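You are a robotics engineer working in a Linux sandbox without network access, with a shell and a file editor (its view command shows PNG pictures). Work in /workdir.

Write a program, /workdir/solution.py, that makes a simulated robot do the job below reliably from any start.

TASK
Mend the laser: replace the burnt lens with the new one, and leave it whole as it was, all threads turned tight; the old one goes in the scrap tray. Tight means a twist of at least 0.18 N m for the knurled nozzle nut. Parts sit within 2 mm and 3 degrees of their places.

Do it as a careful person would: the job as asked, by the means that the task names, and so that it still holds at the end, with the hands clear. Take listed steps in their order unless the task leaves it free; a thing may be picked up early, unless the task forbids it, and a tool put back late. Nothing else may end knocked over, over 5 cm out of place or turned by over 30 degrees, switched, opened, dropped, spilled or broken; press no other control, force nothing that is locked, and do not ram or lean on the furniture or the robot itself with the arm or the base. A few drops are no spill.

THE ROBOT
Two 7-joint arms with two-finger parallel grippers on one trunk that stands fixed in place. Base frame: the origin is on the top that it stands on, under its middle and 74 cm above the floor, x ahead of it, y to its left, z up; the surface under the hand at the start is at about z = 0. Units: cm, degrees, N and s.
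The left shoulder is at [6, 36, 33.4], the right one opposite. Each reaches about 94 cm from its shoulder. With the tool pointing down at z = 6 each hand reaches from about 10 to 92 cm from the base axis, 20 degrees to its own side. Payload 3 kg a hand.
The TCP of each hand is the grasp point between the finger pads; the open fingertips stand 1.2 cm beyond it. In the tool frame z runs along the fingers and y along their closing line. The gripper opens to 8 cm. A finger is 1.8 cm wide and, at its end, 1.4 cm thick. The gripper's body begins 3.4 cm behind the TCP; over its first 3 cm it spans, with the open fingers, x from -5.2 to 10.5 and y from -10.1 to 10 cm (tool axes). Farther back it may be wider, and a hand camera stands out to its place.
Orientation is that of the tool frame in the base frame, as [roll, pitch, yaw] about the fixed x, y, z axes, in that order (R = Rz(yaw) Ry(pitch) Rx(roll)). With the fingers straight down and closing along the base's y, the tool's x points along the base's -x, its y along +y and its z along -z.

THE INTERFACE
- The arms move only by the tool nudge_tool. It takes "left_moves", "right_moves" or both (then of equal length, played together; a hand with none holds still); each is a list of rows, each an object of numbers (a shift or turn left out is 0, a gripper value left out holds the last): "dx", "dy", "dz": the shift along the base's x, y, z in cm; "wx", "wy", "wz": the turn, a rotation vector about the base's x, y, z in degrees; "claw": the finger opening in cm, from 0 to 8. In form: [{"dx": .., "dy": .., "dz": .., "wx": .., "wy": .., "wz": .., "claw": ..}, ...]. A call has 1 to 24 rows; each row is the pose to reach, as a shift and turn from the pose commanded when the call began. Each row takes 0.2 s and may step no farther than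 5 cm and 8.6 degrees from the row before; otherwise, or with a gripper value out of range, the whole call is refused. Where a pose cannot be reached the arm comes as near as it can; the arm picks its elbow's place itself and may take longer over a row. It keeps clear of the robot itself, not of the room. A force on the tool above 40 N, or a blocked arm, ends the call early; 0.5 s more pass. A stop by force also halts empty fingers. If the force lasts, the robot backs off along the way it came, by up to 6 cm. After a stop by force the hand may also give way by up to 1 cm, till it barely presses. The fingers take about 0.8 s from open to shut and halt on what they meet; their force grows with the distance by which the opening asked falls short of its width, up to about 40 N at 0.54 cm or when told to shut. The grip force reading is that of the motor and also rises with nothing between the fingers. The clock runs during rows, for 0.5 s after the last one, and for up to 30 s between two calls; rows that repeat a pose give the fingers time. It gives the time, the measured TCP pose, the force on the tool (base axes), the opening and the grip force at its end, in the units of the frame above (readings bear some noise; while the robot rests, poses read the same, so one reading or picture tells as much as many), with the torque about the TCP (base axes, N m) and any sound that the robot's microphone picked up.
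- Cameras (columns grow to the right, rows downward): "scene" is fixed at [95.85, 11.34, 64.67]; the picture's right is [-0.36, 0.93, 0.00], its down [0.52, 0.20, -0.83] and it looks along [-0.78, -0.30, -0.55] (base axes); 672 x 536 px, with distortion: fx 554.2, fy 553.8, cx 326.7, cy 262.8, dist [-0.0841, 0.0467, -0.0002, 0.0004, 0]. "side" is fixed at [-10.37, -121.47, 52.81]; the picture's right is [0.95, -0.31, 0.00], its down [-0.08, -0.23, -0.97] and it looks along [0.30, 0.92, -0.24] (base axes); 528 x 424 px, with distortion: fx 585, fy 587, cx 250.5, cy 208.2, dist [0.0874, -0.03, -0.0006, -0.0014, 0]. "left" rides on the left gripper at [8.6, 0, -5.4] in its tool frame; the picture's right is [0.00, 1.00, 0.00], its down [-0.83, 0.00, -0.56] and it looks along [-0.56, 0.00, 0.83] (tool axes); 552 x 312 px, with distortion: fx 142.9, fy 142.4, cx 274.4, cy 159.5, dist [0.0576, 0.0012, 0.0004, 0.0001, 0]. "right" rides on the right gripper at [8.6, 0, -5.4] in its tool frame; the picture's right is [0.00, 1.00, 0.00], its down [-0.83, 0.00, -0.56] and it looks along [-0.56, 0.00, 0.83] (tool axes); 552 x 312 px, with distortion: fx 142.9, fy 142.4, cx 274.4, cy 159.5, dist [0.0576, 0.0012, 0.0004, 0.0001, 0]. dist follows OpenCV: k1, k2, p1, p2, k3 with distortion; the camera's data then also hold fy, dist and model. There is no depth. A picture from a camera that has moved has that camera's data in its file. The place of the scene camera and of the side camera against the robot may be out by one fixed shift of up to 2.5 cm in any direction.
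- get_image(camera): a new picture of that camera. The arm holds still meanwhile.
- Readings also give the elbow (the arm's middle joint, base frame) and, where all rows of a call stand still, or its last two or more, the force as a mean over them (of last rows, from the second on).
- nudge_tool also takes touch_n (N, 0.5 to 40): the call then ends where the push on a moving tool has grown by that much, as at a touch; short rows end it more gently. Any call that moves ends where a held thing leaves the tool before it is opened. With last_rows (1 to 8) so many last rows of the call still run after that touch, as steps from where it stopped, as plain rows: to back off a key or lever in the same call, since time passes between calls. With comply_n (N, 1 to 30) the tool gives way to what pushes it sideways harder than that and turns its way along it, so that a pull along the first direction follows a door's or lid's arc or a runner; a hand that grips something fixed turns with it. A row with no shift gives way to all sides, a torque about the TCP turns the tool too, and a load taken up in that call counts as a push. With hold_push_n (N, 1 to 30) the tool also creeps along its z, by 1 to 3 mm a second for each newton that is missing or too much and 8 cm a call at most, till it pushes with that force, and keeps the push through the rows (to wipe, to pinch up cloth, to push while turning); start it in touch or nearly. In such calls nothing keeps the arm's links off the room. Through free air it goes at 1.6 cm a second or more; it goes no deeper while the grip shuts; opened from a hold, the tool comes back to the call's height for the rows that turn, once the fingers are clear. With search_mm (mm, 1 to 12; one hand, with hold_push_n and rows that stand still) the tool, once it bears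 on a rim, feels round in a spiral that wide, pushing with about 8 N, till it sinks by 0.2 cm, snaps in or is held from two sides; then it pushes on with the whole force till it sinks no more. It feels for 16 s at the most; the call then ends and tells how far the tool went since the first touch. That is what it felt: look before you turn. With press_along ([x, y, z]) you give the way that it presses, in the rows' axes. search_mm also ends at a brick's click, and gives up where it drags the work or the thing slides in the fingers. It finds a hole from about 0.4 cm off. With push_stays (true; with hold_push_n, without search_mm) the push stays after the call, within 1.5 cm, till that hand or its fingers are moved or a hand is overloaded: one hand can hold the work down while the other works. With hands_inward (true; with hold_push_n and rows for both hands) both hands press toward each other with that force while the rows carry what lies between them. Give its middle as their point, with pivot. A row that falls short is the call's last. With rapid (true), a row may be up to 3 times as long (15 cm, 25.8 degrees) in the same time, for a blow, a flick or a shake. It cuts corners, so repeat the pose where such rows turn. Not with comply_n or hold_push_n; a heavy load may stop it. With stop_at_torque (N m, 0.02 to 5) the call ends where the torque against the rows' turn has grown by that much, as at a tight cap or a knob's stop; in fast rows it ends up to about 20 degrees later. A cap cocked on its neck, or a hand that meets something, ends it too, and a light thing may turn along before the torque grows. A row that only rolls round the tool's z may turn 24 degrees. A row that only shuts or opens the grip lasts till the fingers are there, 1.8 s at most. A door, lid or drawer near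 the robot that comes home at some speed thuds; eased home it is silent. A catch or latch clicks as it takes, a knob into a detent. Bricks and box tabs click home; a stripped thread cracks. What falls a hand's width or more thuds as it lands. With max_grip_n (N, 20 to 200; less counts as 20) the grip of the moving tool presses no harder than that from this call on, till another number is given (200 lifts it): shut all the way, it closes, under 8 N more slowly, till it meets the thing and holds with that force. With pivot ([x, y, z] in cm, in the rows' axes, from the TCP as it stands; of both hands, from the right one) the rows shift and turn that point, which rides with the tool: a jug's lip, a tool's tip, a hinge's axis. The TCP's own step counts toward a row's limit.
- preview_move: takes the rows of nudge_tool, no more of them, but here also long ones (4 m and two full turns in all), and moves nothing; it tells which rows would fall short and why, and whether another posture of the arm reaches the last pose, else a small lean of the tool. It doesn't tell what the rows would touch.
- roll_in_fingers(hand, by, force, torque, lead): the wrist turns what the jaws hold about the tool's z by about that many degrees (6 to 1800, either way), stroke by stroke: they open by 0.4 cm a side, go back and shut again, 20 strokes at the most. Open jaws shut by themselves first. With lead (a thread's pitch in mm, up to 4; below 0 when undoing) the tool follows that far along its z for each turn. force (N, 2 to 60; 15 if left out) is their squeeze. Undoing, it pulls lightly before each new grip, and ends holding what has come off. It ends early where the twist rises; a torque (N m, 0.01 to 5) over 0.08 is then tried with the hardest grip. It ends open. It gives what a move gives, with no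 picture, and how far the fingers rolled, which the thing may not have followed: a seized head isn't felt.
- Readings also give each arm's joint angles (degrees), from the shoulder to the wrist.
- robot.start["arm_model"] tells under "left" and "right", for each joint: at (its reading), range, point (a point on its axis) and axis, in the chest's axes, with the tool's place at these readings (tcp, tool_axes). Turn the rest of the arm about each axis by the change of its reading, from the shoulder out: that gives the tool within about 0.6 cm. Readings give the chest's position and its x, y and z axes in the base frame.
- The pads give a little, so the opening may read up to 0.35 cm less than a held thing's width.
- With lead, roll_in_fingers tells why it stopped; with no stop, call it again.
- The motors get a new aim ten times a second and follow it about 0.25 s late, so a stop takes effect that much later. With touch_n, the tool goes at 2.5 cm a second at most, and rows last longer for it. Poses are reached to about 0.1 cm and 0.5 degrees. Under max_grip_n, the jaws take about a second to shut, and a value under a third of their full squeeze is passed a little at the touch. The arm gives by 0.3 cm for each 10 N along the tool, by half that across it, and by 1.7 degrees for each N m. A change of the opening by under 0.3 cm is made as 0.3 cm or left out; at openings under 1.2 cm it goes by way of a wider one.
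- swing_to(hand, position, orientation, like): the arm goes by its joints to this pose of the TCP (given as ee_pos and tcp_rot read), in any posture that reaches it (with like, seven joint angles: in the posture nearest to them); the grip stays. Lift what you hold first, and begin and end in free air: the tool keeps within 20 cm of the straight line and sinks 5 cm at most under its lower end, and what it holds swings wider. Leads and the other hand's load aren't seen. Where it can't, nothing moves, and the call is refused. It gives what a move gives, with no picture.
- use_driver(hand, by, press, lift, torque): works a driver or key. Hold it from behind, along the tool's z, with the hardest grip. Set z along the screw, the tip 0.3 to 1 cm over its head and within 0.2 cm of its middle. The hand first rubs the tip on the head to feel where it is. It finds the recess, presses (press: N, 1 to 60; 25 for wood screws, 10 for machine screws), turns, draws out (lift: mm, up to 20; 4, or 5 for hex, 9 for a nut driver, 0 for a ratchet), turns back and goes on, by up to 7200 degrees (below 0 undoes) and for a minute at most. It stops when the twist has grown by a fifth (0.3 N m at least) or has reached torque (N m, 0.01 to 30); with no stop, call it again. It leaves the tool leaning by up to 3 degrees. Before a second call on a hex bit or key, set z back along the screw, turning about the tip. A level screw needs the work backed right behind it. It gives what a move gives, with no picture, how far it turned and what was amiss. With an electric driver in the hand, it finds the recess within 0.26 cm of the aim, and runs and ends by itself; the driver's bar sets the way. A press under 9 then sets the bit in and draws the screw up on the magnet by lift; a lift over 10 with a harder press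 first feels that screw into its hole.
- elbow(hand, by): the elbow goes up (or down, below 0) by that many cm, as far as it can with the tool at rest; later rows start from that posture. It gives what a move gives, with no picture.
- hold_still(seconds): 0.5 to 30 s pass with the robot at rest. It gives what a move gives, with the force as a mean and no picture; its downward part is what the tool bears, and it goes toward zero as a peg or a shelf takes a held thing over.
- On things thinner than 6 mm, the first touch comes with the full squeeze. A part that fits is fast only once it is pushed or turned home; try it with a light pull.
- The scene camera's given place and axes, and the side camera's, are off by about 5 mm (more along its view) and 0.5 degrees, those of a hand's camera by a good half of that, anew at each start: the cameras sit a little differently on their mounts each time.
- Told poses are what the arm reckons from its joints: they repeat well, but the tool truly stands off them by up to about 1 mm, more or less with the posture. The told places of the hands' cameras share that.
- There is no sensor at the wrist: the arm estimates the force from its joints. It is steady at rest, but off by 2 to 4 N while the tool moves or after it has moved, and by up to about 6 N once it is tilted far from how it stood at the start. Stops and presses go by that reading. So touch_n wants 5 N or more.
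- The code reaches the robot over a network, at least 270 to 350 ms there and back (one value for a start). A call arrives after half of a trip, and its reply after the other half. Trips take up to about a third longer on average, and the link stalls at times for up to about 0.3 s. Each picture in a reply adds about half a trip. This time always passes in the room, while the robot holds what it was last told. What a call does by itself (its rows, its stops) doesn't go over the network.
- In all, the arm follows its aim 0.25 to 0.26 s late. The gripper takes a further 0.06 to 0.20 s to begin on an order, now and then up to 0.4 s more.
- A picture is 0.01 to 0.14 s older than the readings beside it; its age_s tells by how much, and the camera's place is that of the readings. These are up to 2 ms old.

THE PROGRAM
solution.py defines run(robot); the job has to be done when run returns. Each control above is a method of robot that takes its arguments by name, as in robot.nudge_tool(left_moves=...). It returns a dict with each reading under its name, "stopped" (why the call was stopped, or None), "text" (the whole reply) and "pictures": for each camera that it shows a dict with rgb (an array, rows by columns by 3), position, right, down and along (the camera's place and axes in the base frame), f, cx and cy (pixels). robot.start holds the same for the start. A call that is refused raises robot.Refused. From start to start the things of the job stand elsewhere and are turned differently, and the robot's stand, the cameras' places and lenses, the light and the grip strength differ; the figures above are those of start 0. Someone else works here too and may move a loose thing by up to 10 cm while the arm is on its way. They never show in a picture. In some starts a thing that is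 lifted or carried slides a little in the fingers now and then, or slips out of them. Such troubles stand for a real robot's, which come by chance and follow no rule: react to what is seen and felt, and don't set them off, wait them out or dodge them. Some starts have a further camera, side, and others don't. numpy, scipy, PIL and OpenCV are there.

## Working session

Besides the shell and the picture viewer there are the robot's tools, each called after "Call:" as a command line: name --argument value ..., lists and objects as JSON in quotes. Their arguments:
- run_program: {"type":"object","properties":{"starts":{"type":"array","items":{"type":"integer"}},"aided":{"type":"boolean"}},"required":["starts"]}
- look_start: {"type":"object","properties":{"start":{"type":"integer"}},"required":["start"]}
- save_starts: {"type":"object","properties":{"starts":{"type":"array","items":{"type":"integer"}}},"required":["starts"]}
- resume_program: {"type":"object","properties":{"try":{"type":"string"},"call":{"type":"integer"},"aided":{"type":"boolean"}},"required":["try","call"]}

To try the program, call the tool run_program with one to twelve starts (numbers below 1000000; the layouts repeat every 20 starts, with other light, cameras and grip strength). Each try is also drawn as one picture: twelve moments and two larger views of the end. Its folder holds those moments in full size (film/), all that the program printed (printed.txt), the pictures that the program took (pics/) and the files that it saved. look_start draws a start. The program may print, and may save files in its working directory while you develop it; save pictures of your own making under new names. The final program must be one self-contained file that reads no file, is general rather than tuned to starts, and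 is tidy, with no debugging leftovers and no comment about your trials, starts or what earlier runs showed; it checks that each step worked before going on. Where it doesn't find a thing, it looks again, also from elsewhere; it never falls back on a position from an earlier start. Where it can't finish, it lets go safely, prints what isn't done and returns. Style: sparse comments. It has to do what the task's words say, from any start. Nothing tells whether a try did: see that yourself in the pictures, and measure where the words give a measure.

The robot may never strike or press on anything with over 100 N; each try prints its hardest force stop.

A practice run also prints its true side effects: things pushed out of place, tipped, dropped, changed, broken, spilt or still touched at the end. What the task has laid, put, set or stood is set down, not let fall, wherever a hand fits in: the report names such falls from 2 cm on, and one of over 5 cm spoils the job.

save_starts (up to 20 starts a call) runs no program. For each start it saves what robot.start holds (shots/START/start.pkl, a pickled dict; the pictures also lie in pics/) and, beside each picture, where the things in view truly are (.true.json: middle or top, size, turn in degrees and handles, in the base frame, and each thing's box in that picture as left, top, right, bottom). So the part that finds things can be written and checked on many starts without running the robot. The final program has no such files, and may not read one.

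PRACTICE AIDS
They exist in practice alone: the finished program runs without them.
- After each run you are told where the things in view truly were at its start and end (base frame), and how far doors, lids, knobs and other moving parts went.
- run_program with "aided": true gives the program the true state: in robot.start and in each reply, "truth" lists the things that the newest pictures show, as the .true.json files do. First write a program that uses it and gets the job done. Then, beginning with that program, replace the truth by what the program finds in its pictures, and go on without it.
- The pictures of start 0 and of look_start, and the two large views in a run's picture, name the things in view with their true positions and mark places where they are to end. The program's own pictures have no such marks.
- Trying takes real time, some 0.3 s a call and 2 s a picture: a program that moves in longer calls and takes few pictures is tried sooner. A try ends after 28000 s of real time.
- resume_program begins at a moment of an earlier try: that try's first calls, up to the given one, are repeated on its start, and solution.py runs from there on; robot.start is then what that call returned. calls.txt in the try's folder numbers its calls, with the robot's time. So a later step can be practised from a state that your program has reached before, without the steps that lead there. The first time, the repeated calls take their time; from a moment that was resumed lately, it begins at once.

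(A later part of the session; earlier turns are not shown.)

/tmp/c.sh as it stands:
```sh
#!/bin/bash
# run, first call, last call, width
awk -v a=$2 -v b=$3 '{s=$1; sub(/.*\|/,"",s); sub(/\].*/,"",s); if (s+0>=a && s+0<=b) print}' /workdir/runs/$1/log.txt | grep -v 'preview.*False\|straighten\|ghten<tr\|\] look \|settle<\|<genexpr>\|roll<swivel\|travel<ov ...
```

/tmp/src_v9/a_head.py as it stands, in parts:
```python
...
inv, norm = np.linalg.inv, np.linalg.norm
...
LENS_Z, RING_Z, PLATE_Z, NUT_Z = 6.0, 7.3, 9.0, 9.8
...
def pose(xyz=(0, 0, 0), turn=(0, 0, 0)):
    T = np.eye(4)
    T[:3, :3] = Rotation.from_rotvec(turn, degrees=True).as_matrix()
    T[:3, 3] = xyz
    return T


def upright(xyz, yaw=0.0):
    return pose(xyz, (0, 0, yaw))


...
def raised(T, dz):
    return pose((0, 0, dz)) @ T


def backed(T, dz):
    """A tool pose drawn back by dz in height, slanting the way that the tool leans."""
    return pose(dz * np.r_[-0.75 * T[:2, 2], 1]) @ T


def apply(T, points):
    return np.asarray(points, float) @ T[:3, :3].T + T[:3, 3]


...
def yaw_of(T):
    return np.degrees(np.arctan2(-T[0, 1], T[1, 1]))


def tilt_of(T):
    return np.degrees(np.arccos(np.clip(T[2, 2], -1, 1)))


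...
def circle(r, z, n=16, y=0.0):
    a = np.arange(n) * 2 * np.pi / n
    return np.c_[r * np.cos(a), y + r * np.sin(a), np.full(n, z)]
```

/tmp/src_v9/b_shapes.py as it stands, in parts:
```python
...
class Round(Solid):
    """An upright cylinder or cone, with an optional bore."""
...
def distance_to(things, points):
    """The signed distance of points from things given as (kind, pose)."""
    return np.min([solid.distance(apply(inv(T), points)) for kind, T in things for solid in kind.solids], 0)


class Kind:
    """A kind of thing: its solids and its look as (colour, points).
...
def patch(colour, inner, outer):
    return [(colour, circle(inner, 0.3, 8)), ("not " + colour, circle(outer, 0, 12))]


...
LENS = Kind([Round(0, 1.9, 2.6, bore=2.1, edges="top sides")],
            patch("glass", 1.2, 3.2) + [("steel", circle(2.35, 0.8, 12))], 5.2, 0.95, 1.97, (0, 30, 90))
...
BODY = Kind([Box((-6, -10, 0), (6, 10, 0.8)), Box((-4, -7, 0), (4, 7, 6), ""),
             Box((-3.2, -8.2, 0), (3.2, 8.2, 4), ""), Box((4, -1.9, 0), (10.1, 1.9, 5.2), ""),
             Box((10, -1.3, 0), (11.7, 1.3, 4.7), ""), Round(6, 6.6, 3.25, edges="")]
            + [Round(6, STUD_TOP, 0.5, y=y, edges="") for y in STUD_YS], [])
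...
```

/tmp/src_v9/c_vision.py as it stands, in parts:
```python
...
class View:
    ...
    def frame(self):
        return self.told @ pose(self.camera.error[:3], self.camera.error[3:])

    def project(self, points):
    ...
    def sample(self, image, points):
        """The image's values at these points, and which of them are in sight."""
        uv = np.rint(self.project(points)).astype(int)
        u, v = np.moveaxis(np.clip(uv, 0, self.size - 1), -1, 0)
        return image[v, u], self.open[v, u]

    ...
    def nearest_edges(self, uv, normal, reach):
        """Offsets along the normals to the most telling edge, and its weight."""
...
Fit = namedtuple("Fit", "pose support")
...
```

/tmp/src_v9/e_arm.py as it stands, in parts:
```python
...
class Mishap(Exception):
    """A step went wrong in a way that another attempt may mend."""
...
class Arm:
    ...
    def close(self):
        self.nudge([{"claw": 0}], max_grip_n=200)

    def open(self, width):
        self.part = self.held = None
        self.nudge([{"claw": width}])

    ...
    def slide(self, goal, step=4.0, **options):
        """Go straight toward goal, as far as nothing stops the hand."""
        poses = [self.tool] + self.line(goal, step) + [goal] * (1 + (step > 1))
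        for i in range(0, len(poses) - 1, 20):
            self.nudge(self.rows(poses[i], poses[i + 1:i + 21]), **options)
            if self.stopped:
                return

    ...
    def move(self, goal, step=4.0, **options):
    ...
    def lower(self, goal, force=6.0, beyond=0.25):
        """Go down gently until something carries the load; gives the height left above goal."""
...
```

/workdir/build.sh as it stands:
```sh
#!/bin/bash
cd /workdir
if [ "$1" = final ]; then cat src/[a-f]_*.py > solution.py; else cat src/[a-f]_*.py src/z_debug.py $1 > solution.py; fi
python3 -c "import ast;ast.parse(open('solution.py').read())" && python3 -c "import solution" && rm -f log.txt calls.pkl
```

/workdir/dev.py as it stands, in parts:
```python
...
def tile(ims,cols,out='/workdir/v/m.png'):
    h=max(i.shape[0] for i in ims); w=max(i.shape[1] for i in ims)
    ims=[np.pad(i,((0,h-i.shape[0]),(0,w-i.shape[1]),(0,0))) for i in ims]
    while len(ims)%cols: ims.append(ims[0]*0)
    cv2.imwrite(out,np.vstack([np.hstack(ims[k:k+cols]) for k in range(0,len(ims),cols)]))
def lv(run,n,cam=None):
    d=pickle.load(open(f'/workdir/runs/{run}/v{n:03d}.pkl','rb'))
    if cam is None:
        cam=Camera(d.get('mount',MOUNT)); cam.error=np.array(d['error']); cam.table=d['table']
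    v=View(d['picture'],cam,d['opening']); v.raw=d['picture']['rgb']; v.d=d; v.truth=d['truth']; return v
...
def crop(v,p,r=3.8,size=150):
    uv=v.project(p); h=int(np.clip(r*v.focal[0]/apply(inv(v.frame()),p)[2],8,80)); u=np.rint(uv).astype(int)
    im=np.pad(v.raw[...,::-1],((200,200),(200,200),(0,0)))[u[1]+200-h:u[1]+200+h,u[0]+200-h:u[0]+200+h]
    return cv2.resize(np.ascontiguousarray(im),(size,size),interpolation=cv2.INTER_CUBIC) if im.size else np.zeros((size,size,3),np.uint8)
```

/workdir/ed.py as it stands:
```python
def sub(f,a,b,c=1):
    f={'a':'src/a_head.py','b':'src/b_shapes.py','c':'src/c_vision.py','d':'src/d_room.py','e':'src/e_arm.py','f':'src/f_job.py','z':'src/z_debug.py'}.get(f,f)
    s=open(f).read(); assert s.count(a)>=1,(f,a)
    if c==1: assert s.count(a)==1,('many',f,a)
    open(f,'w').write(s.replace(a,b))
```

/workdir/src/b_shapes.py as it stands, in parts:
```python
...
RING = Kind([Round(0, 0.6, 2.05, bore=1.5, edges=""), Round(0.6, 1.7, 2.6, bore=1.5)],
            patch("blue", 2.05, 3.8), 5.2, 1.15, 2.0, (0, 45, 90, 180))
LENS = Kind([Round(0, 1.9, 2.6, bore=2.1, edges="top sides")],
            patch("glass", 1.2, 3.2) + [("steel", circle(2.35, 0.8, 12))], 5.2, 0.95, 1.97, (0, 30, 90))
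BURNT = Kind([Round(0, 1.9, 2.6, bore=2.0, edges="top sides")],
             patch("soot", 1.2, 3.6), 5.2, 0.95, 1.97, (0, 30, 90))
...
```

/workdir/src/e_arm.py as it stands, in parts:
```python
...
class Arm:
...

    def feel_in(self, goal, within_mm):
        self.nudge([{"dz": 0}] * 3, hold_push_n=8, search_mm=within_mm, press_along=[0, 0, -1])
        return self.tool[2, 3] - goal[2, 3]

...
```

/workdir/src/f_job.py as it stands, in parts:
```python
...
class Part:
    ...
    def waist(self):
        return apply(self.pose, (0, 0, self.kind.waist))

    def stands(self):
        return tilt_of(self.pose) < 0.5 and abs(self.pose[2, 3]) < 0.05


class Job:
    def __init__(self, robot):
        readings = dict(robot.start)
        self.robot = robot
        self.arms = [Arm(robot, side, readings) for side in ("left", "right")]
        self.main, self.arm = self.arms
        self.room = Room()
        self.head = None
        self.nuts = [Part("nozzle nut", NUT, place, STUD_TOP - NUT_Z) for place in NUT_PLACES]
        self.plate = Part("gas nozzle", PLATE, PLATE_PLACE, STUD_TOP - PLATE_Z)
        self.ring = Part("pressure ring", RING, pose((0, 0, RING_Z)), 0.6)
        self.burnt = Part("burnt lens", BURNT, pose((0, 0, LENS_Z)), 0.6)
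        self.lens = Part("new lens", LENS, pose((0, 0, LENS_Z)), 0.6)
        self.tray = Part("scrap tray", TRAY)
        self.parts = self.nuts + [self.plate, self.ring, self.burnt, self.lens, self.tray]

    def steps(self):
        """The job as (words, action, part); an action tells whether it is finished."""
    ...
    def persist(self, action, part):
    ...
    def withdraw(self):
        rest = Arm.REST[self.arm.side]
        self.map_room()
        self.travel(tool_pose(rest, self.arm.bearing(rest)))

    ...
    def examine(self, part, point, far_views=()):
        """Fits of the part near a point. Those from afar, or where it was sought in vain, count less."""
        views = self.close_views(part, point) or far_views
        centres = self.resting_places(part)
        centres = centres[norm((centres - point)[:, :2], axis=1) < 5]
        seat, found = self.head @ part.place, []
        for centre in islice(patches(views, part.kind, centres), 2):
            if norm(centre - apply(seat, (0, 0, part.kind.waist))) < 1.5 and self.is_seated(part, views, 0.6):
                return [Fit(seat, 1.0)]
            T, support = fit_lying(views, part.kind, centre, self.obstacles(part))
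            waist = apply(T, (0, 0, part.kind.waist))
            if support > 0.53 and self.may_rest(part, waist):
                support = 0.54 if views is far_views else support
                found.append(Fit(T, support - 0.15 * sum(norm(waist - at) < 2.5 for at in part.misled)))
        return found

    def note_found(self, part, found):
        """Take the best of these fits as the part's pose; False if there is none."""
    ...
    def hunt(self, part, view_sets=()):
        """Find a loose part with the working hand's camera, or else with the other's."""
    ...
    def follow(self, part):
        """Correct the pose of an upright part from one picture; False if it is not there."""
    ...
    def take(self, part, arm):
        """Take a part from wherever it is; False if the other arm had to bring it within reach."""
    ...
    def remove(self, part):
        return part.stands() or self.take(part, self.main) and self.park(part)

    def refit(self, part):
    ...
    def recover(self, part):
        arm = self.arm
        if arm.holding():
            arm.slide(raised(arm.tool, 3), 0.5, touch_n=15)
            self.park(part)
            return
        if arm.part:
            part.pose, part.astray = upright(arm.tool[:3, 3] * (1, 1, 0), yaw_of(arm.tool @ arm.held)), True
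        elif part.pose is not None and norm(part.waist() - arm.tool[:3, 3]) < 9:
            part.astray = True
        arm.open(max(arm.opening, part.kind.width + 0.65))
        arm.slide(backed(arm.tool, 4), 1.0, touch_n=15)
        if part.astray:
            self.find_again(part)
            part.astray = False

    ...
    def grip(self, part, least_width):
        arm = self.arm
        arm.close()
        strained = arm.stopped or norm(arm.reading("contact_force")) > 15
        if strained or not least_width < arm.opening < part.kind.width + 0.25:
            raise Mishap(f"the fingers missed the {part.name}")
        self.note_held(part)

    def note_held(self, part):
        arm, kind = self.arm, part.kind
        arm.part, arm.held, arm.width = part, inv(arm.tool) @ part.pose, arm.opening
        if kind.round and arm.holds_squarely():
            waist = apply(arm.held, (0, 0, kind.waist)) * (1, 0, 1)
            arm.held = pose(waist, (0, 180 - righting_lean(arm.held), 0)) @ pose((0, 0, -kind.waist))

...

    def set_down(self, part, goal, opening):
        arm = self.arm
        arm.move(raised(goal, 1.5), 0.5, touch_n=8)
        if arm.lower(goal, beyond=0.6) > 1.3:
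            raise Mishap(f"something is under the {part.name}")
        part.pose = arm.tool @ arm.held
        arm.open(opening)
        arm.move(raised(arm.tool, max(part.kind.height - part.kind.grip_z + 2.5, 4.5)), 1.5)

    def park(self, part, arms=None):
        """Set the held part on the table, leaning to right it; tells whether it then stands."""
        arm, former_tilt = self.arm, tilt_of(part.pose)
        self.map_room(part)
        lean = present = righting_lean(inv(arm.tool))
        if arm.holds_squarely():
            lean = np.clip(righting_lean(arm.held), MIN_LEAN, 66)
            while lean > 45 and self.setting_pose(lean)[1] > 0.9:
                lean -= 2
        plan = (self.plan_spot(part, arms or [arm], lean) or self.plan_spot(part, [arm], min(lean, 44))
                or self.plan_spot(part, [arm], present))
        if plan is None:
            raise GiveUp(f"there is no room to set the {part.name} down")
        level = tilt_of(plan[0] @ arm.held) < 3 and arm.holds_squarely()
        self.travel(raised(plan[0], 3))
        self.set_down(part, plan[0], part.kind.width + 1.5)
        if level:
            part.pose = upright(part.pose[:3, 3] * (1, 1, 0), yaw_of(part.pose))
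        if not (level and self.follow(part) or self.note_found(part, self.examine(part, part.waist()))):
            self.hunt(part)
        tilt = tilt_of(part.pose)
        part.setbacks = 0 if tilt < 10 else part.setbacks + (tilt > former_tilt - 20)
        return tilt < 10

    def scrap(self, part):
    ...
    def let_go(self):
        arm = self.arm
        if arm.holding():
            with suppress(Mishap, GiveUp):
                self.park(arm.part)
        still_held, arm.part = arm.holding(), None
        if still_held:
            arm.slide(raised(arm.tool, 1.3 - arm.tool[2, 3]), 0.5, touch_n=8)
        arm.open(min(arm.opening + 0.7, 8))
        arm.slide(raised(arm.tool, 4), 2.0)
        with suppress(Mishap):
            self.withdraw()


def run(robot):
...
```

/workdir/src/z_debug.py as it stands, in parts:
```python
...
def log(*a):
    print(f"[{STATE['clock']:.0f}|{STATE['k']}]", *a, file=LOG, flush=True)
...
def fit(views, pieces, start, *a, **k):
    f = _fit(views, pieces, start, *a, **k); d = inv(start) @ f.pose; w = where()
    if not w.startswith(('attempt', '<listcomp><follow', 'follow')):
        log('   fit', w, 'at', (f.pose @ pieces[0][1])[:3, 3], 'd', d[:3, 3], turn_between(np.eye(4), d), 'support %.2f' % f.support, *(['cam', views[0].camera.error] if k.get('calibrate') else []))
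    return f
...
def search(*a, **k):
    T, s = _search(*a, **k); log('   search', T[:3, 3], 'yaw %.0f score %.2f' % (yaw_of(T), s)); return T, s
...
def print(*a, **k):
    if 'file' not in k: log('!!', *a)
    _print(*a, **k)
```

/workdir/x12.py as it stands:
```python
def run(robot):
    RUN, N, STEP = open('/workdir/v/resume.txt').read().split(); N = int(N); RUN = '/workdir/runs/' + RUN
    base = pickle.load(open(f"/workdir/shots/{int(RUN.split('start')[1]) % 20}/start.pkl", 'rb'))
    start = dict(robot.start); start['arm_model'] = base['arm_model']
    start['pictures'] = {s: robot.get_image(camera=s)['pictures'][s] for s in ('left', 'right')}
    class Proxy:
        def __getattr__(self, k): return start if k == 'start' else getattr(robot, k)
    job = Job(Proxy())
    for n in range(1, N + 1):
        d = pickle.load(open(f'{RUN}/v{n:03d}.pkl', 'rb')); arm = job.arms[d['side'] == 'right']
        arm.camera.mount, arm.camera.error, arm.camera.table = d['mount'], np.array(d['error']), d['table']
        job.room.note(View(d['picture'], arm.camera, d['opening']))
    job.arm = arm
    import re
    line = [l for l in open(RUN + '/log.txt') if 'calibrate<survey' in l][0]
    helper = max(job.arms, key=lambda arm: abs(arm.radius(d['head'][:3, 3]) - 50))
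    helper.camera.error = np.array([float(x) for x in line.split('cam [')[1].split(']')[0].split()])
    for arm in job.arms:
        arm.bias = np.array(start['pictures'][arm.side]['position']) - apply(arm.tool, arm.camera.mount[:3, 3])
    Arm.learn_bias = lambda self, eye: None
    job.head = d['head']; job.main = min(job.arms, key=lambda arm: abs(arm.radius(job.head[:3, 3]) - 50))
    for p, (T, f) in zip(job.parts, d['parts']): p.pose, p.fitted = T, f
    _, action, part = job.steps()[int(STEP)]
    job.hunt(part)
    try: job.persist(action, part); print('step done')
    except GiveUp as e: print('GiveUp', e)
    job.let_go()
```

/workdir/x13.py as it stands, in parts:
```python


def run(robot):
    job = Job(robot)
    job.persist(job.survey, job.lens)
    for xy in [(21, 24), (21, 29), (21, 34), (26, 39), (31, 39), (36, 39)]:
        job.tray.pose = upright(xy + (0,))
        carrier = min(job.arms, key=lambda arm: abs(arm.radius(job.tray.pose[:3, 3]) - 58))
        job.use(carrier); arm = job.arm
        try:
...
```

```bash
cd /workdir && cat > /tmp/t2.py <<'EOF'
exec(open('/workdir/dev.py').read())
ims=[]
R='054_start959'
for n in (11,12,13): ims.append(crop(lv(R,n),np.array([38.5,-22.5,1]),4,230))
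for n in (30,31,32): ims.append(crop(lv(R,n),np.array([34.6,-26.3,1]),4,230))
R='054_start951'
for n in (79,80,81): ims.append(crop(lv(R,n),np.array([34.4,11.9,1.5]),5,230))
R='054_start959'
ims.append(crop(lv(R,33),np.array([34.6,-26.3,1]),4,230))
ims.append(crop(lv(R,40),np.array([31,-1.1,9.4]),4,230))
ims.append(crop(lv(R,41),np.array([31,-1.1,7]),4,230))
tile(ims,6)
EOF
python3 /tmp/t2.py;  grep -n "INJECT\|!!\|examine pres\|== take\|follow pres\|grip<take_out" runs/054_start951/log.txt | sed -e 's/np.float64//g' -e 's/array//g' | cut -c1-170 | sed -n 9,24p
```

```text
232:[448|196] == take gas nozzle
243:[473|207]    l close<grip<take_out [31.11 -6.01 11.95] yaw -179.9 tilt 0.1 F [1.0, 1.1, 0.4] Tz -0.01 w 3.16 g 32.4 q1,3,7 38 20 -114 el [16 25 62]  
256:[493|217] == take pressure ring
264:[508|225]    l close<grip<take_out [31.14 -6.07  9.24] yaw -90.3 tilt 0.0 F [-0.2, 0.1, 0.5] Tz -0.02 w 5.12 g 33.0 q1,3,7 55 4 -29 el [15 22 61]  
277:[527|236] -> follow pressure ring False [34.01 10.    0.  ] [([33.9, 10.0, 2.2], -90.0, 0)]
290:[543|246] -> examine pressure ring [] [34.01 10.    0.  ] [([33.9, 10.0, 2.2], -90.0, 0)]
310:[581|262] -> examine pressure ring [] [34.01 10.    0.  ] [([33.9, 10.0, 2.2], -90.0, 0)]
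323:[608|272] -> examine pressure ring [] [34.01 10.    0.  ] [([33.9, 10.0, 2.2], -90.0, 0)]
337:[636|283] -> examine pressure ring [] [34.01 10.    0.  ] [([33.9, 10.0, 2.2], -90.0, 0)]
351:[664|294] -> examine pressure ring [] [34.01 10.    0.  ] [([33.9, 10.0, 2.2], -90.0, 0)]
370:[703|310] -> examine pressure ring [] [34.01 10.    0.  ] [([33.9, 10.0, 2.2], -90.0, 0)]
388:[740|326] -> examine pressure ring [] [34.01 10.    0.  ] [([33.9, 10.0, 2.2], -90.0, 0)]
406:[774|341] -> examine pressure ring [] [34.01 10.    0.  ] [([33.9, 10.0, 2.2], -90.0, 0)]
425:[814|358] -> examine pressure ring [] [34.01 10.    0.  ] [([33.9, 10.0, 2.2], -90.0, 0)]
434:[834|366] -> examine pressure ring [] [34.01 10.    0.  ] [([33.9, 10.0, 2.2], -90.0, 0)]
462:[883|391] -> examine pressure ring [(([34.16,  9.4 ,  0.96]), (0.55))] [34.01 10.    0.  ] [([33.9, 10.0, 2.2], -90.0, 0)]
```

View /workdir/v/m.png

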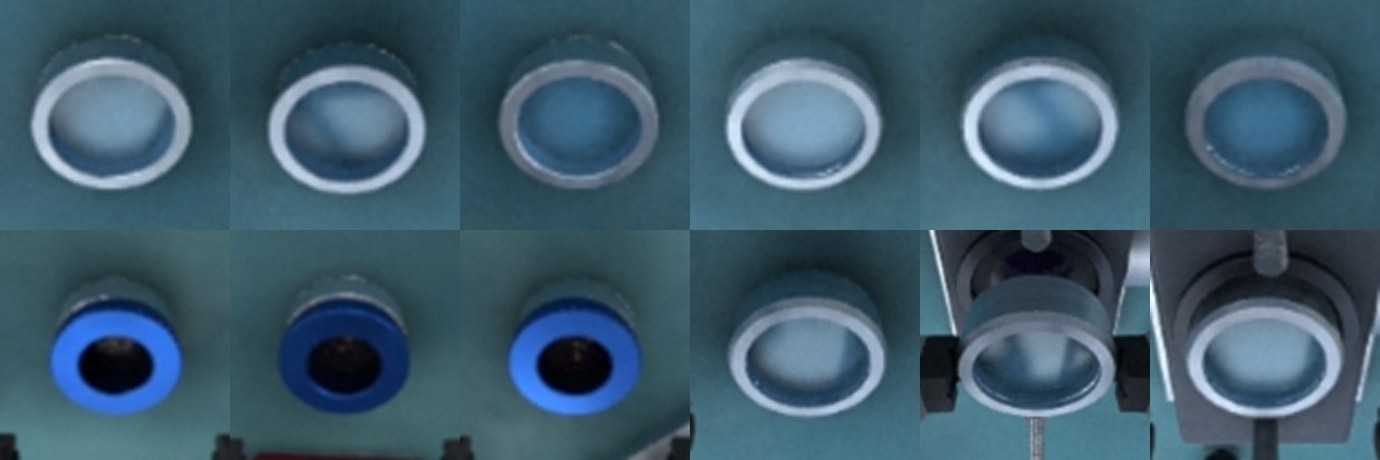

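```bash
cd /workdir && python3 - <<'EOF'
import glob,re,numpy as np
W=[];flips=[]
for f in sorted(glob.glob('runs/0[3-5]*/log.txt')):
    L=open(f).read().split('\n'); cur=None; dropped=False
    for i,l in enumerate(L):
        if '== take ' in l: cur=l.split('== take ')[1]
        if 'close<grip<take_out' in l and cur=='pressure ring':
            m=re.search(r'\[ *(-?[\d.]+) +(-?[\d.]+) +(-?[\d.]+) *\] yaw.* w ([\d.]+)',l); W.append((float(m.group(3)),float(m.group(4)),f[5:17]))
        if 'Trying again: the new lens slipped' in l or 'Trying again: the burnt lens slipped' in l:
            nm='new lens' if 'new' in l else 'burnt lens'
            inj=any('INJECT' in x for x in L[i-4:i])
            for x in L[i:i+200]:
                if '-> examine '+nm in x or '-> is_seated '+nm in x:
                    m=re.search(r', (\d+)\)\]$',x)
                    if m: flips.append((f[5:17],nm[:3],inj,int(m.group(1)))); break
z=np.array([w[0] for w in W]); w=np.array([w[1] for w in W])
print(len(W),'z',np.percentile(z,[0,10,50,90,100]),'w',np.percentile(w,[0,10,50,90,100]))
print(sorted(W,key=lambda w:-w[1])[:6]); print(sorted(W)[:6])
print(len(flips),'natural',[f[3] for f in flips if not f[2]],'inj',[f[3] for f in flips if f[2]])
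print([f for f in flips if f[3]>20])
EOF
/tmp/c.sh 054_start951 217 236 130
```

```text
104 z [9.2  9.26 9.3  9.34 9.42] w [5.05  5.093 5.11  5.12  5.13 ]
[(9.3, 5.13, '031_start124'), (9.3, 5.13, '040_start404'), (9.34, 5.13, '045_start637'), (9.29, 5.13, '054_start957'), (9.3, 5.12, '031_start106'), (9.28, 5.12, '031_start115')]
[(9.2, 5.1, '048_start810'), (9.21, 5.11, '052_start902'), (9.22, 5.11, '052_start903'), (9.23, 5.11, '045_start614'), (9.23, 5.12, '032_start208'), (9.24, 5.12, '045_start628')]
24 natural [180, 0, 0, 0, 0, 0, 0, 0, 180] inj [0, 0, 0, 0, 0, 0, 0, 0, 84, 0, 180, 0, 0, 180, 180]
[('032_start209', 'bur', False, 180), ('040_start417', 'bur', True, 84), ('052_start908', 'bur', False, 180), ('054_start943', 'bur', True, 180), ('054_start959', 'new', True, 180), ('054_start959', 'new', True, 180)]
[217] -> follow gas nozzle True [18.08 2. 0. ] [([18.0, 2.0, 3.0], -70.0, 0)]
[217] == take pressure ring
[218] l open<spread<approach_fitted [18.03 2.1 8.49] yaw -159.8 tilt 0.1 F [0.3, 0.3, -0.7] w 6.38 
[219] l move<travel<approach_fitted [18.09 2.03 11.55] yaw -159.8 tilt 0.1 F [0.6, 0.5, -0.9] w 6.38 
[221] l move<travel<approach_fitted [31.16 -5.93 12.15] yaw -89.8 tilt 0.0 F [-0.6, 0.1, -0.1] w 6.38 
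[222] l move<descend_onto<approach_fitted [31.05 -6.05 9.84] yaw -89.8 tilt 0.0 F [-0.3, 1.2, 0.6] w 6.38 
[223] l move<descend_onto<approach_fitted [31.1 -5.92 9.35] yaw -89.8 tilt 0.0 F [0.2, 0.3, 0.8] w 6.38 
[225] l close<grip<take_out [31.14 -6.07 9.24] yaw -90.3 tilt 0.0 F [-0.2, 0.1, 0.5] w 5.12 
[226] l move<take_out<take [31.09 -6.06 11.64] yaw -90.3 tilt 0.0 F [0.3, -0.7, -2.3] w 5.12 
[227] -> plan_spot pressure ring True cpu 0.5
[228] l move<travel<park [31.06 -6.02 14.93] yaw -90.3 tilt 0.0 F [0.3, 1.1, -1.9] w 5.12 
[229] l move<travel<park [34.05 9.88 14.95] yaw -90.3 tilt 0.1 F [0.6, 0.6, -1.3] w 5.12 
[230] l move<travel<park [33.99 9.92 4.95] yaw -90.3 tilt 0.0 F [0.1, 1.2, -0.9] w 5.12 
[231] l move<set_down<park [33.96 9.95 3.38] yaw -90.3 tilt 0.0 F [0.7, 0.4, 0.2] w 5.12 
[232] l lower<set_down<park [34. 9.95 3.24] yaw -90.3 tilt 0.0 F [1.7, 0.9, 0.0] w 5.12 row 3: touch 
[233] l lower<set_down<park [34.01 9.94 3.24] yaw -90.3 tilt 0.0 F [1.3, 1.3, 1.7] w 5.12 row 4: touch 
[234] l open<set_down<park [34.01 9.94 3.23] yaw -90.3 tilt 0.0 F [1.4, 1.3, 0.6] w 6.72 
[235] l move<set_down<park [34. 9.93 7.75] yaw -90.3 tilt 0.0 F [0.6, 0.3, -0.9] w 6.72 
[236] -> follow pressure ring False [34.01 10. 0. ] [([33.9, 10.0, 2.2], -90.0, 0)]
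```

```bash
cd /workdir && cat > /tmp/t3.py <<'EOF'
exec(open('/workdir/dev.py').read())
R='054_start959'
ims=[]
for n,c in [(11,(38.47,-22.66,1)),(12,(38.47,-22.66,1)),(36,(34.28,-25.34,1)),(37,(34.28,-25.34,1))]:
    ims.append(crop(lv(R,n),np.array(c),3.8,380))
for n,c in [(40,(31,-1.1,9.4)),(41,(31,-1.1,7))]: ims.append(crop(lv(R,n),np.array(c),4,380))
R='053_start919'
import re
for l in open(f'/workdir/runs/{R}/log.txt'):
    if '] look ' in l: n=int(l.split('look ')[1].split()[0])
    if 'measure_grip new' in l: ims.append(crop(lv(R,n),np.array((31,-1.1,9.4)),4,380))
    if 'is_seated new' in l: ims.append(crop(lv(R,n),np.array((31,-1.1,7)),4,380))
tile(ims,4)
EOF
python3 /tmp/t3.py
```

```text
(no output)
```

View /workdir/v/m.png

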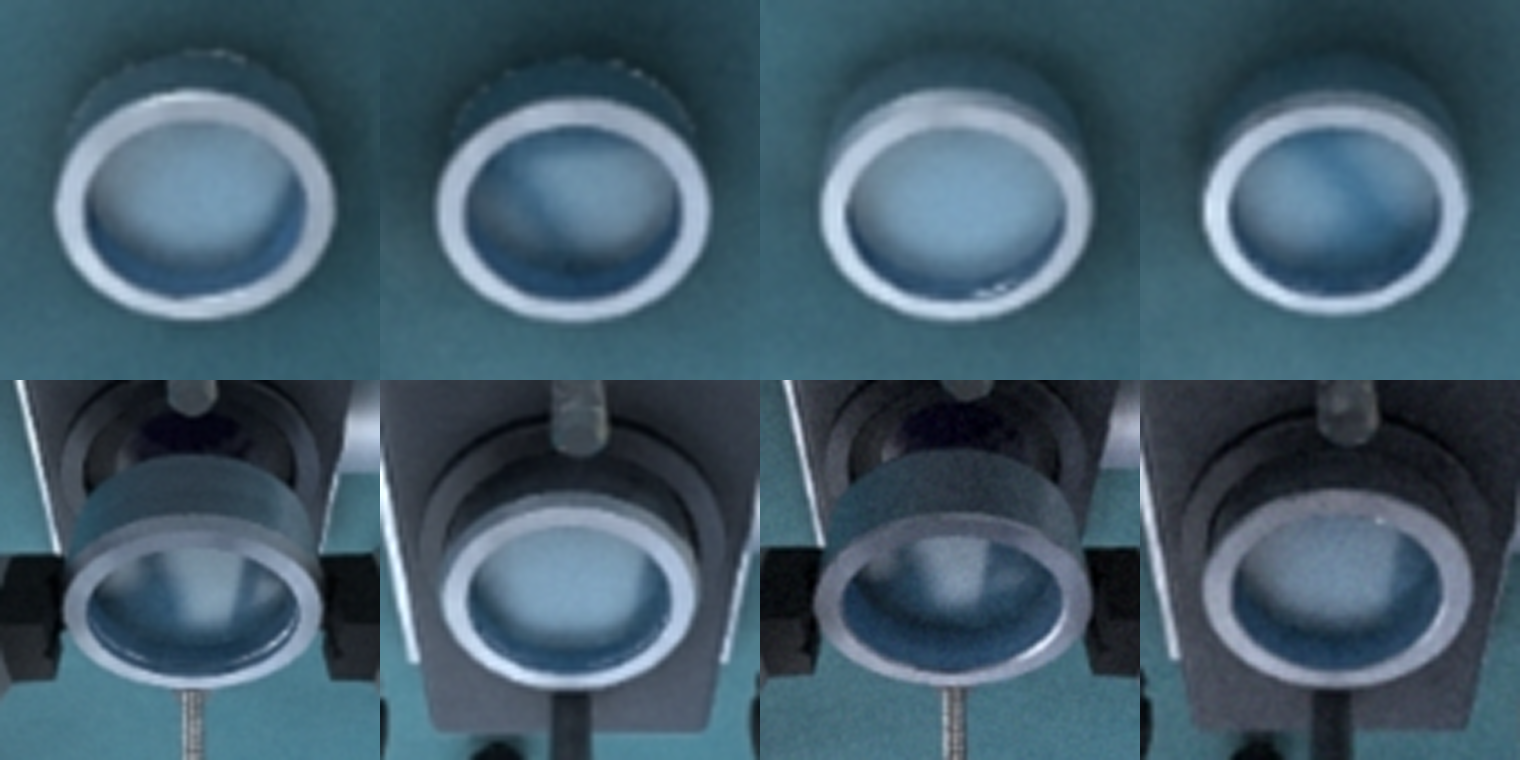

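```bash
cd /workdir && cat > /tmp/t4.py <<'EOF'
exec(open('/workdir/dev.py').read())
import re
from multiprocessing import Pool
def sets():
    out=[]
    for f in sorted(glob.glob('/workdir/runs/04[0-9]*/log.txt')+glob.glob('/workdir/runs/05*/log.txt')):
        R=f.split('/')[-2]; looks=[]
        for l in open(f):
            if '] look ' in l: looks.append((int(l.split('look ')[1].split()[0]),'close_views' in l))
            if '-> examine new lens' in l and ' False ' not in l and 'lens [] ' not in l and all(c for _,c in looks[-3:]):
                m=re.search(r'\[\(\[([-\d.]+), ([-\d.]+), ([-\d.]+)\], [-\d.]+, (\d+)\)\]$',l.strip())
                if m and float(m.group(3))<1.2 and int(m.group(4)) in (0,180): out.append((R,[n for n,_ in looks[-3:]],np.array([float(m.group(1)),float(m.group(2)),0]),int(m.group(4))))
    return out
def K(r,b): return Kind([Round(0,1.9,r,bore=b,edges="top")],[])
def one(s):
    R,ns,c,t=s
    try: vs=[lv(R,ns[0])]; vs+=[lv(R,n,vs[0].camera) for n in ns[1:]]
    except Exception as e: return None
    T=fit(vs,[(LENS,np.eye(4))],upright(c),(1,1,.3,3,3,1e-3)).pose
    if norm(T[:2,3]-c[:2])>0.6: return None
    sup=[fit(vs,[(K(2.6*k,2.1*k),np.eye(4))],T,(.3,.3,.3,2,2,1e-3),reaches=(3,2,1.5)).support for k in (0.93,0.955,0.98,1,1.02)]
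    # radial offsets in cm of both rims
    offs=[]
    for r in (2.6,2.1):
        o=[]
        for v in vs:
            P=apply(T,circle(r,1.9,48)); Q=apply(T,circle(r+0.1,1.9,48)); uv=v.project(P); d=v.project(Q)-uv; L=norm(d,axis=1)
            off,w=v.nearest_edges(uv,d/L[:,None],2.5); ok=v.sample(v.open,P)[1]&(w>0.3); o+=list((off*0.1/L)[ok])
        offs.append(r+np.median(o))
    return R,t,np.round(sup,2),np.round(offs,3),round(T[2,3],2),round(norm(vs[0].frame()[:3,3]-T[:3,3]),1)
if __name__=='__main__':
    S=sets(); res=[r for r in Pool(6).map(one,S) if r]
    up=[r for r in res if r[1]==0]
    print(len(up),'upright: outer',np.percentile([r[3][0] for r in up],[0,5,50,95,100]),'bore',np.percentile([r[3][1] for r in up],[0,5,50,95,100]))
    print('support diff (0.955 - 1)',np.percentile([r[2][1]-r[2][3] for r in up],[0,5,50,95,100]))
    for r in sorted(up,key=lambda r:r[2][3]-r[2][1])[:4]: print(r)
    for r in res:
        if r[1]: print(r)
EOF
python3 /tmp/t4.py
```

```text
93 upright: outer [2.578 2.584 2.596 2.615 2.621] bore [2.036 2.043 2.065 2.081 2.089]
support diff (0.955 - 1) [-0.35  -0.314 -0.25  -0.15  -0.1  ]
('045_start616', 0, array([0.57, 0.61, 0.72, 0.71, 0.61]), array([2.599, 2.065]), np.float64(-0.02), np.float64(18.7))
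('048_start810', 0, array([0.64, 0.74, 0.88, 0.87, 0.7 ]), array([2.597, 2.042]), np.float64(0.02), np.float64(15.7))
('052_start904', 0, array([0.58, 0.62, 0.72, 0.75, 0.65]), array([2.621, 2.065]), np.float64(-0.06), np.float64(21.2))
('052_start904', 0, array([0.69, 0.76, 0.86, 0.89, 0.82]), array([2.618, 2.054]), np.float64(-0.05), np.float64(21.8))
('054_start959', 180, array([0.76, 0.91, 0.84, 0.74, 0.65]), array([2.554, 2.079]), np.float64(-0.11), np.float64(16.6))
('054_start959', 180, array([0.75, 0.94, 0.82, 0.72, 0.62]), array([2.567, 2.073]), np.float64(-0.11), np.float64(16.5))
```

```bash
cd /workdir && grep "INJECT\|!!\|examine nozzle nut \[(\|above\|over 40\|force on the tool" runs/054_start946/log.txt | grep -v "as much as was asked" | sed -e 's/np.float64//g' -e 's/array//g' -e 's/ Tz.*el \[[^]]*\]//' -e 's/  */ /g' -e 's/^\[[0-9]*|/[/' -e 's/ \[(\[31.0.*//' | cut -c1-170 | head -40
```

```text
[79] !! INJECT nozzle nut
[81] !! Trying again: the nozzle nut slipped.
[250] -> examine nozzle nut [(([28.7 , -1.05, 3. ]), (0.53))] [ 32.54 -21.28 0. ]
[269] !! Trying again: the left hand met something.
[284] -> examine nozzle nut [(([33.52, -2.54, 5.08]), (0.57))] [28.7 -1.05 3. ]
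[329] !! Trying again: the fingers missed the nozzle nut.
[354] -> examine nozzle nut [(([30.77, -2.68, 8.06]), (0.63))] [33.52 -2.54 5.08]
[394] !! Trying again: the right hand met something.
[462] -> examine nozzle nut [(([ 9.23, 40.94, 1.28]), (0.54)), (([10.29, 39.78, 1.28]), (0.54))] [30.77 -2.68 8.06]
[469] !! Trying again: there is no clear way to the nozzle nut.
[489] -> examine nozzle nut [(([ 8.4 , 41.72, 1.28]), (0.39))] [ 9.23 40.94 1.28]
[533] -> examine nozzle nut [(([37.03, -7.63, 2.96]), (0.54))] [ 9.23 40.94 1.28]
[551] !! Trying again: there is no clear way to the nozzle nut.
[590] -> examine nozzle nut [(([30.06, -2.82, 9.49]), (0.54))] [37.03 -7.63 2.96]
[614] !! Trying again: the fingers missed the nozzle nut.
[777] -> examine nozzle nut [(([29.12, -4.44, 6.26]), (0.56))] [30.06 -2.82 9.49]
[789] !! Trying again: there is no clear way to the nozzle nut.
[829] -> examine nozzle nut [(([30.74, -4.88, 8.31]), (0.49)), (([30.44, -2.64, 1.28]), (0.56))] [29.12 -4.44 6.26]
[843] !! Trying again: there is no clear way to the nozzle nut.
[872] -> examine nozzle nut [(([30.74, -4.88, 8.27]), (0.55))] [30.44 -2.64 1.28]
[909] !! Trying again: the fingers missed the nozzle nut.
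[913] r move<travel<overviews [30.65 -3.13 9.05] yaw 88.9 tilt 39.0 F [-1.5, -2.4, -5.6] stopped in row 2 (right hand): the force on the tool passed its limit at 71 N (th
[914] r move<travel<overviews [30.61 -3.09 9.15] yaw 89.1 tilt 39.0 F [-2.2, -4.0, -5.5] stopped in row 2 (right hand): the force on the tool passed its limit at 40 N (th
[914] !! Trying again: the right hand met something.
[918] r move<travel<overviews [30.51 -2.92 9.37] yaw 89.2 tilt 38.5 F [-2.5, -2.2, -4.8] stopped in row 2 (right hand): the force on the tool passed its limit at 40 N (th
[919] r move<travel<overviews [30.53 -2.81 9.48] yaw 89.3 tilt 38.2 F [-1.7, -2.9, -3.4] stopped in row 2 (right hand): the force on the tool passed its limit at 40 N (th
[919] !! Trying again: the right hand met something.
[984] -> examine nozzle nut [(([10.77, 43.7 , 1.28]), (0.39))] [30.74 -4.88 8.27]
[1001] -> examine nozzle nut [(([27.34, -4.56, 1.28]), (0.57))] [30.74 -4.88 8.27]
[1008] !! Stopped: there is no clear way to the nozzle nut. Not done: take off the nozzle nut; take off the nozzle nut; take off the gas nozzle; take off the pressure rin
```

```bash
cd /workdir && /tmp/c.sh 054_start946 900 914 170 | sed -e 's/np.float64//g' -e 's/array//g'; /tmp/c.sh 054_start946 262 272 170; /tmp/c.sh 054_start946 388 397 170
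```

```text
[900] r move<travel<pick_up [30.76 -1.54 23.27] yaw 88.8 tilt 39.9 F [-0.7, -2.9, -3.0] w 4.12 
[903] r move<travel<pick_up [30.79 -1.55 12.25] yaw 88.6 tilt 40.0 F [0.4, -3.8, -2.6] w 4.12 
[904] r move<descend_onto<pick_up [30.82 -2.68 9.82] yaw 88.9 tilt 39.9 F [-1.8, -5.1, -1.9] w 4.13 row 8: touch 
[905] r move<descend_onto<pick_up [30.76 -2.69 9.58] yaw 89.0 tilt 39.9 F [-2.1, -4.2, 0.4] w 4.12 row 3: touch 
[906] r move<descend_onto<pick_up [30.8 -2.96 9.15] yaw 89.0 tilt 39.9 F [-2.7, -2.0, -0.8] w 4.12 row 6: touch 
[909] r close<grip<pick_up [30.82 -3.36 8.7 ] yaw 88.6 tilt 39.8 F [-1.1, -0.4, -4.4] w 0.0 
[909] !! Trying again: the fingers missed the nozzle nut.
[909] == recover nozzle nut
[910] r open<recover<persist [30.79 -3.34 8.67] yaw 88.7 tilt 39.8 F [-3.2, -1.8, -4.3] w 3.19 
[911] r recover<persist<run [30.8 -3.23 8.85] yaw 88.7 tilt 39.7 F [-1.5, 0.1, -5.9] w 3.21 row 2: touch 
[911] == hunt nozzle nut
[914] !! Trying again: the right hand met something.
[914] == recover nozzle nut
[262] -> plan_pick nozzle nut True cpu 2.3
[262] -> plan_pick nozzle nut True cpu 3.1
[263] l open<spread<pick_up [25.36 1.81 9.74] yaw 134.0 tilt 0.1 F [0.7, -0.5, 0.5] w 4.1 
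[264] l move<travel<pick_up [25.34 1.88 12. ] yaw 134.0 tilt 0.1 F [1.7, -0.3, -0.5] w 4.1 
[265] l move<travel<pick_up [26.9 0.12 12.06] yaw -151.9 tilt 5.8 F [0.3, 0.7, 0.4] w 4.1 
[266] l move<travel<pick_up [28.66 -1.43 12.06] yaw -78.2 tilt 12.2 F [1.5, 0.5, 0.1] w 4.1 
[267] l move<travel<pick_up [28.6 -1.52 7.03] yaw -78.3 tilt 11.8 F [0.3, -0.4, 1.0] w 4.1 
[268] l move<descend_onto<pick_up [28.66 -1.63 6.2 ] yaw -78.3 tilt 11.9 F [0.0, 0.8, 0.9] w 4.1 row 4: touch 
[269] l move<descend_onto<pick_up [28.67 -1.65 6.18] yaw -78.3 tilt 12.2 F [-0.4, 1.0, 1.0] w 4.1 row 2: touch 
[269] !! Trying again: the left hand met something.
[269] == recover nozzle nut
[270] l open<recover<persist [28.68 -1.67 6.19] yaw -78.3 tilt 12.2 F [0.3, 0.2, 0.1] w 4.1 
[271] l recover<persist<run [28.55 -0.93 10.18] yaw -78.3 tilt 12.2 F [1.4, 1.6, -1.1] w 4.1 
[271] == hunt nozzle nut
[388] r move<travel<pick_up [ 49.58 -26.9 28.9 ] yaw 35.0 tilt 36.5 F [-2.2, -3.5, -0.7] w 4.12 
[390] r move<travel<pick_up [30.79 -0.99 24.28] yaw 89.9 tilt 55.0 F [-1.0, -0.9, -5.2] w 4.12 
[392] r move<travel<pick_up [30.74 -0.99 12.28] yaw 90.0 tilt 55.0 F [-1.2, -1.6, -3.1] w 4.12 
[393] r move<descend_onto<pick_up [30.85 -2.66 9.76] yaw 89.5 tilt 55.2 F [-1.5, -2.8, -4.0] w 4.12 row 8: touch 
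[394] r move<descend_onto<pick_up [30.88 -2.65 9.76] yaw 89.5 tilt 55.1 F [-2.1, 1.1, -3.2] w 4.13 row 2: touch 
[394] !! Trying again: the right hand met something.
[394] == recover nozzle nut
[395] r open<recover<persist [30.86 -2.65 9.74] yaw 89.6 tilt 55.0 F [-2.4, 1.1, -4.4] w 4.12 
[396] r recover<persist<run [30.83 -0.18 13.74] yaw 89.6 tilt 55.0 F [-2.3, -1.5, -3.9] w 4.12 
[396] == hunt nozzle nut
```

```bash
cd /workdir && cp -r src /tmp/src_v10 && cat > /tmp/e3.py <<'EOF'
exec(open('ed.py').read())
# lens faces
sub('b','''BURNT = Kind(''','''LENS_FACES = [Kind([Round(0, 1.9, r, bore=bore, edges="top")], []) for r, bore in ((2.6, 2.1), (2.48, 2.0))]
BURNT = Kind(''')
s=open('src/c_vision.py').read().rstrip('\n')
s+='''


def lens_way_up(views, T, former):
    """The lens looks alike from both sides, but for a slightly smaller rim underneath."""
    over = pose((0, 0, LENS.height), (180, 0, 0))
    if abs(T[2, 2]) < 0.45:
        return T if T[:3, 2] @ former[:3, 2] > 0 else T @ over
    T = T if T[2, 2] > 0 else T @ over
    top, under = (fit(views, [(face, np.eye(4))], T, (0.3, 0.3, 0.3, 2, 2, 1e-3), reaches=(3, 2, 1.5))
                  for face in LENS_FACES)
    return T @ over if under.support > top.support + 0.03 else T


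'''
open('src/c_vision.py','w').write(s)
sub('f','''        """Fits of the part near a point. Those from afar, or where it was sought in vain, count less."""
''','''        """Fits of the part near a point.

        They count less from afar, against the dark head, and where the part was sought in vain.
        """
''')
sub('f','''                support = 0.54 if views is far_views else support
                found.append(Fit(T, support - 0.15 * sum(norm(waist - at) < 2.5 for at in part.misled)))
''','''                if part is self.lens and part.pose is not None:
                    T = lens_way_up(views, T, part.pose)
                doubt = (0.1 * (distance_to([(BODY, self.head)], waist) < 2.5)
                         + 0.15 * sum(norm(waist - at) < 2.5 for at in part.misled))
                found.append(Fit(T, (0.54 if views is far_views else support) - doubt))
''')
# ring with lens
sub('b','patch("blue", 2.05, 3.8), 5.2, 1.15, 2.0,','patch("blue", 2.05, 3.8), 5.2, 1.15, 2.1,')
sub('f','''        return part.stands() or self.take(part, self.main) and self.park(part)
''','''        if not part.stands() and self.take(part, self.main):
            self.park(part)
        return part.stands()
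''')
sub('f','''    def set_down(self, part, goal, opening):
        arm = self.arm
        arm.move(raised(goal, 1.5), 0.5, touch_n=8)
        if arm.lower(goal, beyond=0.6) > 1.3:
            raise Mishap(f"something is under the {part.name}")
        part.pose = arm.tool @ arm.held
        arm.open(opening)
        arm.move(raised(arm.tool, max(part.kind.height - part.kind.grip_z + 2.5, 4.5)), 1.5)
''','''    def set_down(self, part, goal, opening):
        """Gives the height above goal at which the part came to rest."""
        arm = self.arm
        arm.move(raised(goal, 2), 0.5, touch_n=8)
        gap = arm.lower(goal, beyond=0.6)
        if gap > 1.6:
            raise Mishap(f"something is under the {part.name}")
        part.pose = arm.tool @ arm.held
        arm.open(opening)
        arm.move(raised(arm.tool, max(part.kind.height - part.kind.grip_z + 2.5, 4.5)), 1.5)
        return gap
''')
sub('f','''        """Set the held part on the table, leaning to right it; tells whether it then stands."""
        arm, former_tilt = self.arm, tilt_of(part.pose)
''','''        """Set the held part on the table, leaning to right it."""
        arm, former_tilt = self.arm, tilt_of(part.pose)
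        was_on_lens = part is self.ring and norm((part.pose - self.burnt.pose)[:2, 3]) < 1
''')
sub('f','''        self.set_down(part, plan[0], part.kind.width + 1.5)
        if level:
            part.pose = upright(part.pose[:3, 3] * (1, 1, 0), yaw_of(part.pose))
        if not (level and self.follow(part) or self.note_found(part, self.examine(part, part.waist()))):
            self.hunt(part)
        tilt = tilt_of(part.pose)
        part.setbacks = 0 if tilt < 10 else part.setbacks + (tilt > former_tilt - 20)
        return tilt < 10
''','''        gap = self.set_down(part, plan[0], part.kind.width + 1.5)
        if level:
            part.pose = upright(part.pose[:3, 3] * (1, 1, 0), yaw_of(part.pose))
        if level and was_on_lens and gap > 1:
            # The burnt lens has come along under the ring.
            self.burnt.pose, self.burnt.fitted = part.pose, False
            part.pose = raised(part.pose, RING_Z - LENS_Z)
        plain = level and not (part is self.lens and former_tilt > 10)
        if not (plain and self.follow(part) or self.note_found(part, self.examine(part, part.waist()))):
            self.hunt(part)
        tilt = tilt_of(part.pose)
        part.setbacks = 0 if tilt < 10 else part.setbacks + (tilt > former_tilt - 20)
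''')
# backing out
sub('e','''    def feel_in(self''','''    def back_out(self):
        """Draw the hand up gently, and back along the fingers where they catch on something."""
        for _ in range(3):
            self.slide(backed(self.tool, 4), 1.0, touch_n=15)
            if not self.stopped:
                return
            self.slide(self.tool @ pose((0, 0, -1.5)), 0.5, touch_n=15)
        raise Mishap(f"the {self.side} hand is caught")

    def feel_in(self''')
sub('f','''        arm.slide(backed(arm.tool, 4), 1.0, touch_n=15)
''','''        arm.back_out()
''')
sub('f','''        arm = self.arm
        arm.close()
        strained''','''        arm, opening = self.arm, self.arm.opening
        arm.close()
        strained''')
sub('f','''            raise Mishap(f"the fingers missed the {part.name}")
''','''            arm.open(opening)
            raise Mishap(f"the fingers missed the {part.name}")
''')
sub('f','''        arm.slide(raised(arm.tool, 4), 2.0)
        with suppress(Mishap):
            self.withdraw()
''','''        with suppress(Mishap):
            arm.back_out()
            self.withdraw()
''')
EOF
python3 /tmp/e3.py && awk 'length>110' src/[a-f]*.py; grep -n "self.park(" src/f_job.py | cut -c1-90; grep -n "grip_z" src/f_job.py | cut -c1-130; grep -n "\] look" runs/054_start959/log.txt | awk -F'|' '{split($2,a,"]"); if (a[1]>236 && a[1]<256) print}' | cut -c1-60; sed -n 245,253p runs/054_start959/calls.txt
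```

```text
414:                    self.park(part, self.arms)
422:            self.park(part)
432:            self.park(part)
693:            self.park(part, self.arms)
722:            self.park(part)
728:                self.park(part)
747:            self.park(part)
764:                self.park(part)
845:                self.park(arm.part)
474:        point = apply(self.head @ part.place, (0, 0, part.kind.grip_z))
529:            skew, depth = abs(T[:3, 1] @ axis), (kind.grip_z - kind.waist) * abs(T[:3, 2] @ axis)
629:        topples, next_grip = axis[2] < 0.8, tool_pose((0, 0, part.kind.grip_z), 0)
657:        arm.move(raised(arm.tool, max(part.kind.height - part.kind.grip_z + 2.5, 4.5)), 1.5)
782:        arm.move(raised(arm.tool, part.kind.height - part.kind.grip_z + 3.2), 1.0)
278:[541|240] look 27 look<follow<pick_up lag [ 0.01 -0.01  
295:[565|252] look 28 look<overviews<seek lag [-0. -0. -0.]
298:[570|255] look 29 look<overviews<seek lag [-0.   -0.02 -
245 549.0 s nudge_tool
246 551.4 s nudge_tool
247 553.5 s nudge_tool
248 555.2 s nudge_tool
249 557.1 s hold_still
250 558.7 s nudge_tool
251 561.4 s nudge_tool
252 561.7 s preview_move
253 565.0 s nudge_tool
```

```bash
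cd /workdir && echo "054_start959 27 6" > v/resume.txt && ./build.sh x12.py; grep "\] look" runs/054_start951/log.txt | awk -F'|' '{split($2,a,"]"); if (a[1]>205 && a[1]<237) print}' | cut -c1-60; awk '$2>503 && $2<514' runs/054_start951/calls.txt; python3 - <<'EOF'
s=open('/workdir/x12.py').read()
a=s.index("    _, action, part")
s=s[:a]+'''    job.note_held(job.ring); job.ring.fitted = False
    job.arm.move(raised(job.arm.tool, 2.4), 0.4, touch_n=15); job.park(job.ring)
    for _, action, part in job.steps()[4:6]:
        try: job.persist(action, part); print('step done')
        except GiveUp as e: print('GiveUp', e)
    job.let_go()
'''
open('/workdir/x13.py','w').write(s)
EOF
```

```text
[493|217] look 28 look<follow<park lag [ 0.01 -0.03 -0.02]
[527|236] look 29 look<follow<park lag [ 0.    0.01 -0.03]
224 503.5 s nudge_tool
225 505.4 s nudge_tool
226 506.7 s nudge_tool
227 508.4 s nudge_tool
228 510.9 s nudge_tool
229 512.0 s preview_move
230 513.7 s nudge_tool
```

Call:
resume_program --try "runs/054_start959" --call 251 --aided true

```text
start 959: the program ran to its end; ended at 766 s after 107 calls; force stops 1, the hardest at 40 N; side effects: none; picture: runs/055_start959/film.png
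truly, at the start (base frame, cm): lens middle [38.5, -22.5, 1.0], turned 180.0 degrees; pressure ring middle [31.0, -1.0, 8.1], turned -90.0 degrees; gas nozzle middle [31.0, -1.0, 12.0], turned -90.0 degrees; knurled nozzle nut middle [31.0, 4.5, 10.6], turned -90.0 degrees; knurled nozzle nut middle [31.0, -6.5, 10.6], turned -90.0 degrees; burnt lens middle [31.0, -1.0, 6.9], turned -90.0 degrees; scrap tray top [31.0, 29.0, 0.4], turned -90.0 degrees; leaflet middle [65.0, -2.4, 13.3], turned -93.0 degrees
truly, at the end (base frame, cm): lens middle [31.0, -1.0, 7.0], turned -15.0 degrees; pressure ring middle [18.0, 0.1, 0.9], turned -10.0 degrees; gas nozzle middle [46.1, -7.9, 3.0], turned -130.0 degrees; knurled nozzle nut middle [39.9, 14.1, 0.8], turned -175.0 degrees; knurled nozzle nut middle [27.9, -17.9, 0.8], turned 29.0 degrees; burnt lens middle [31.0, 29.2, 1.4], turned -134.0 degrees
step done
```

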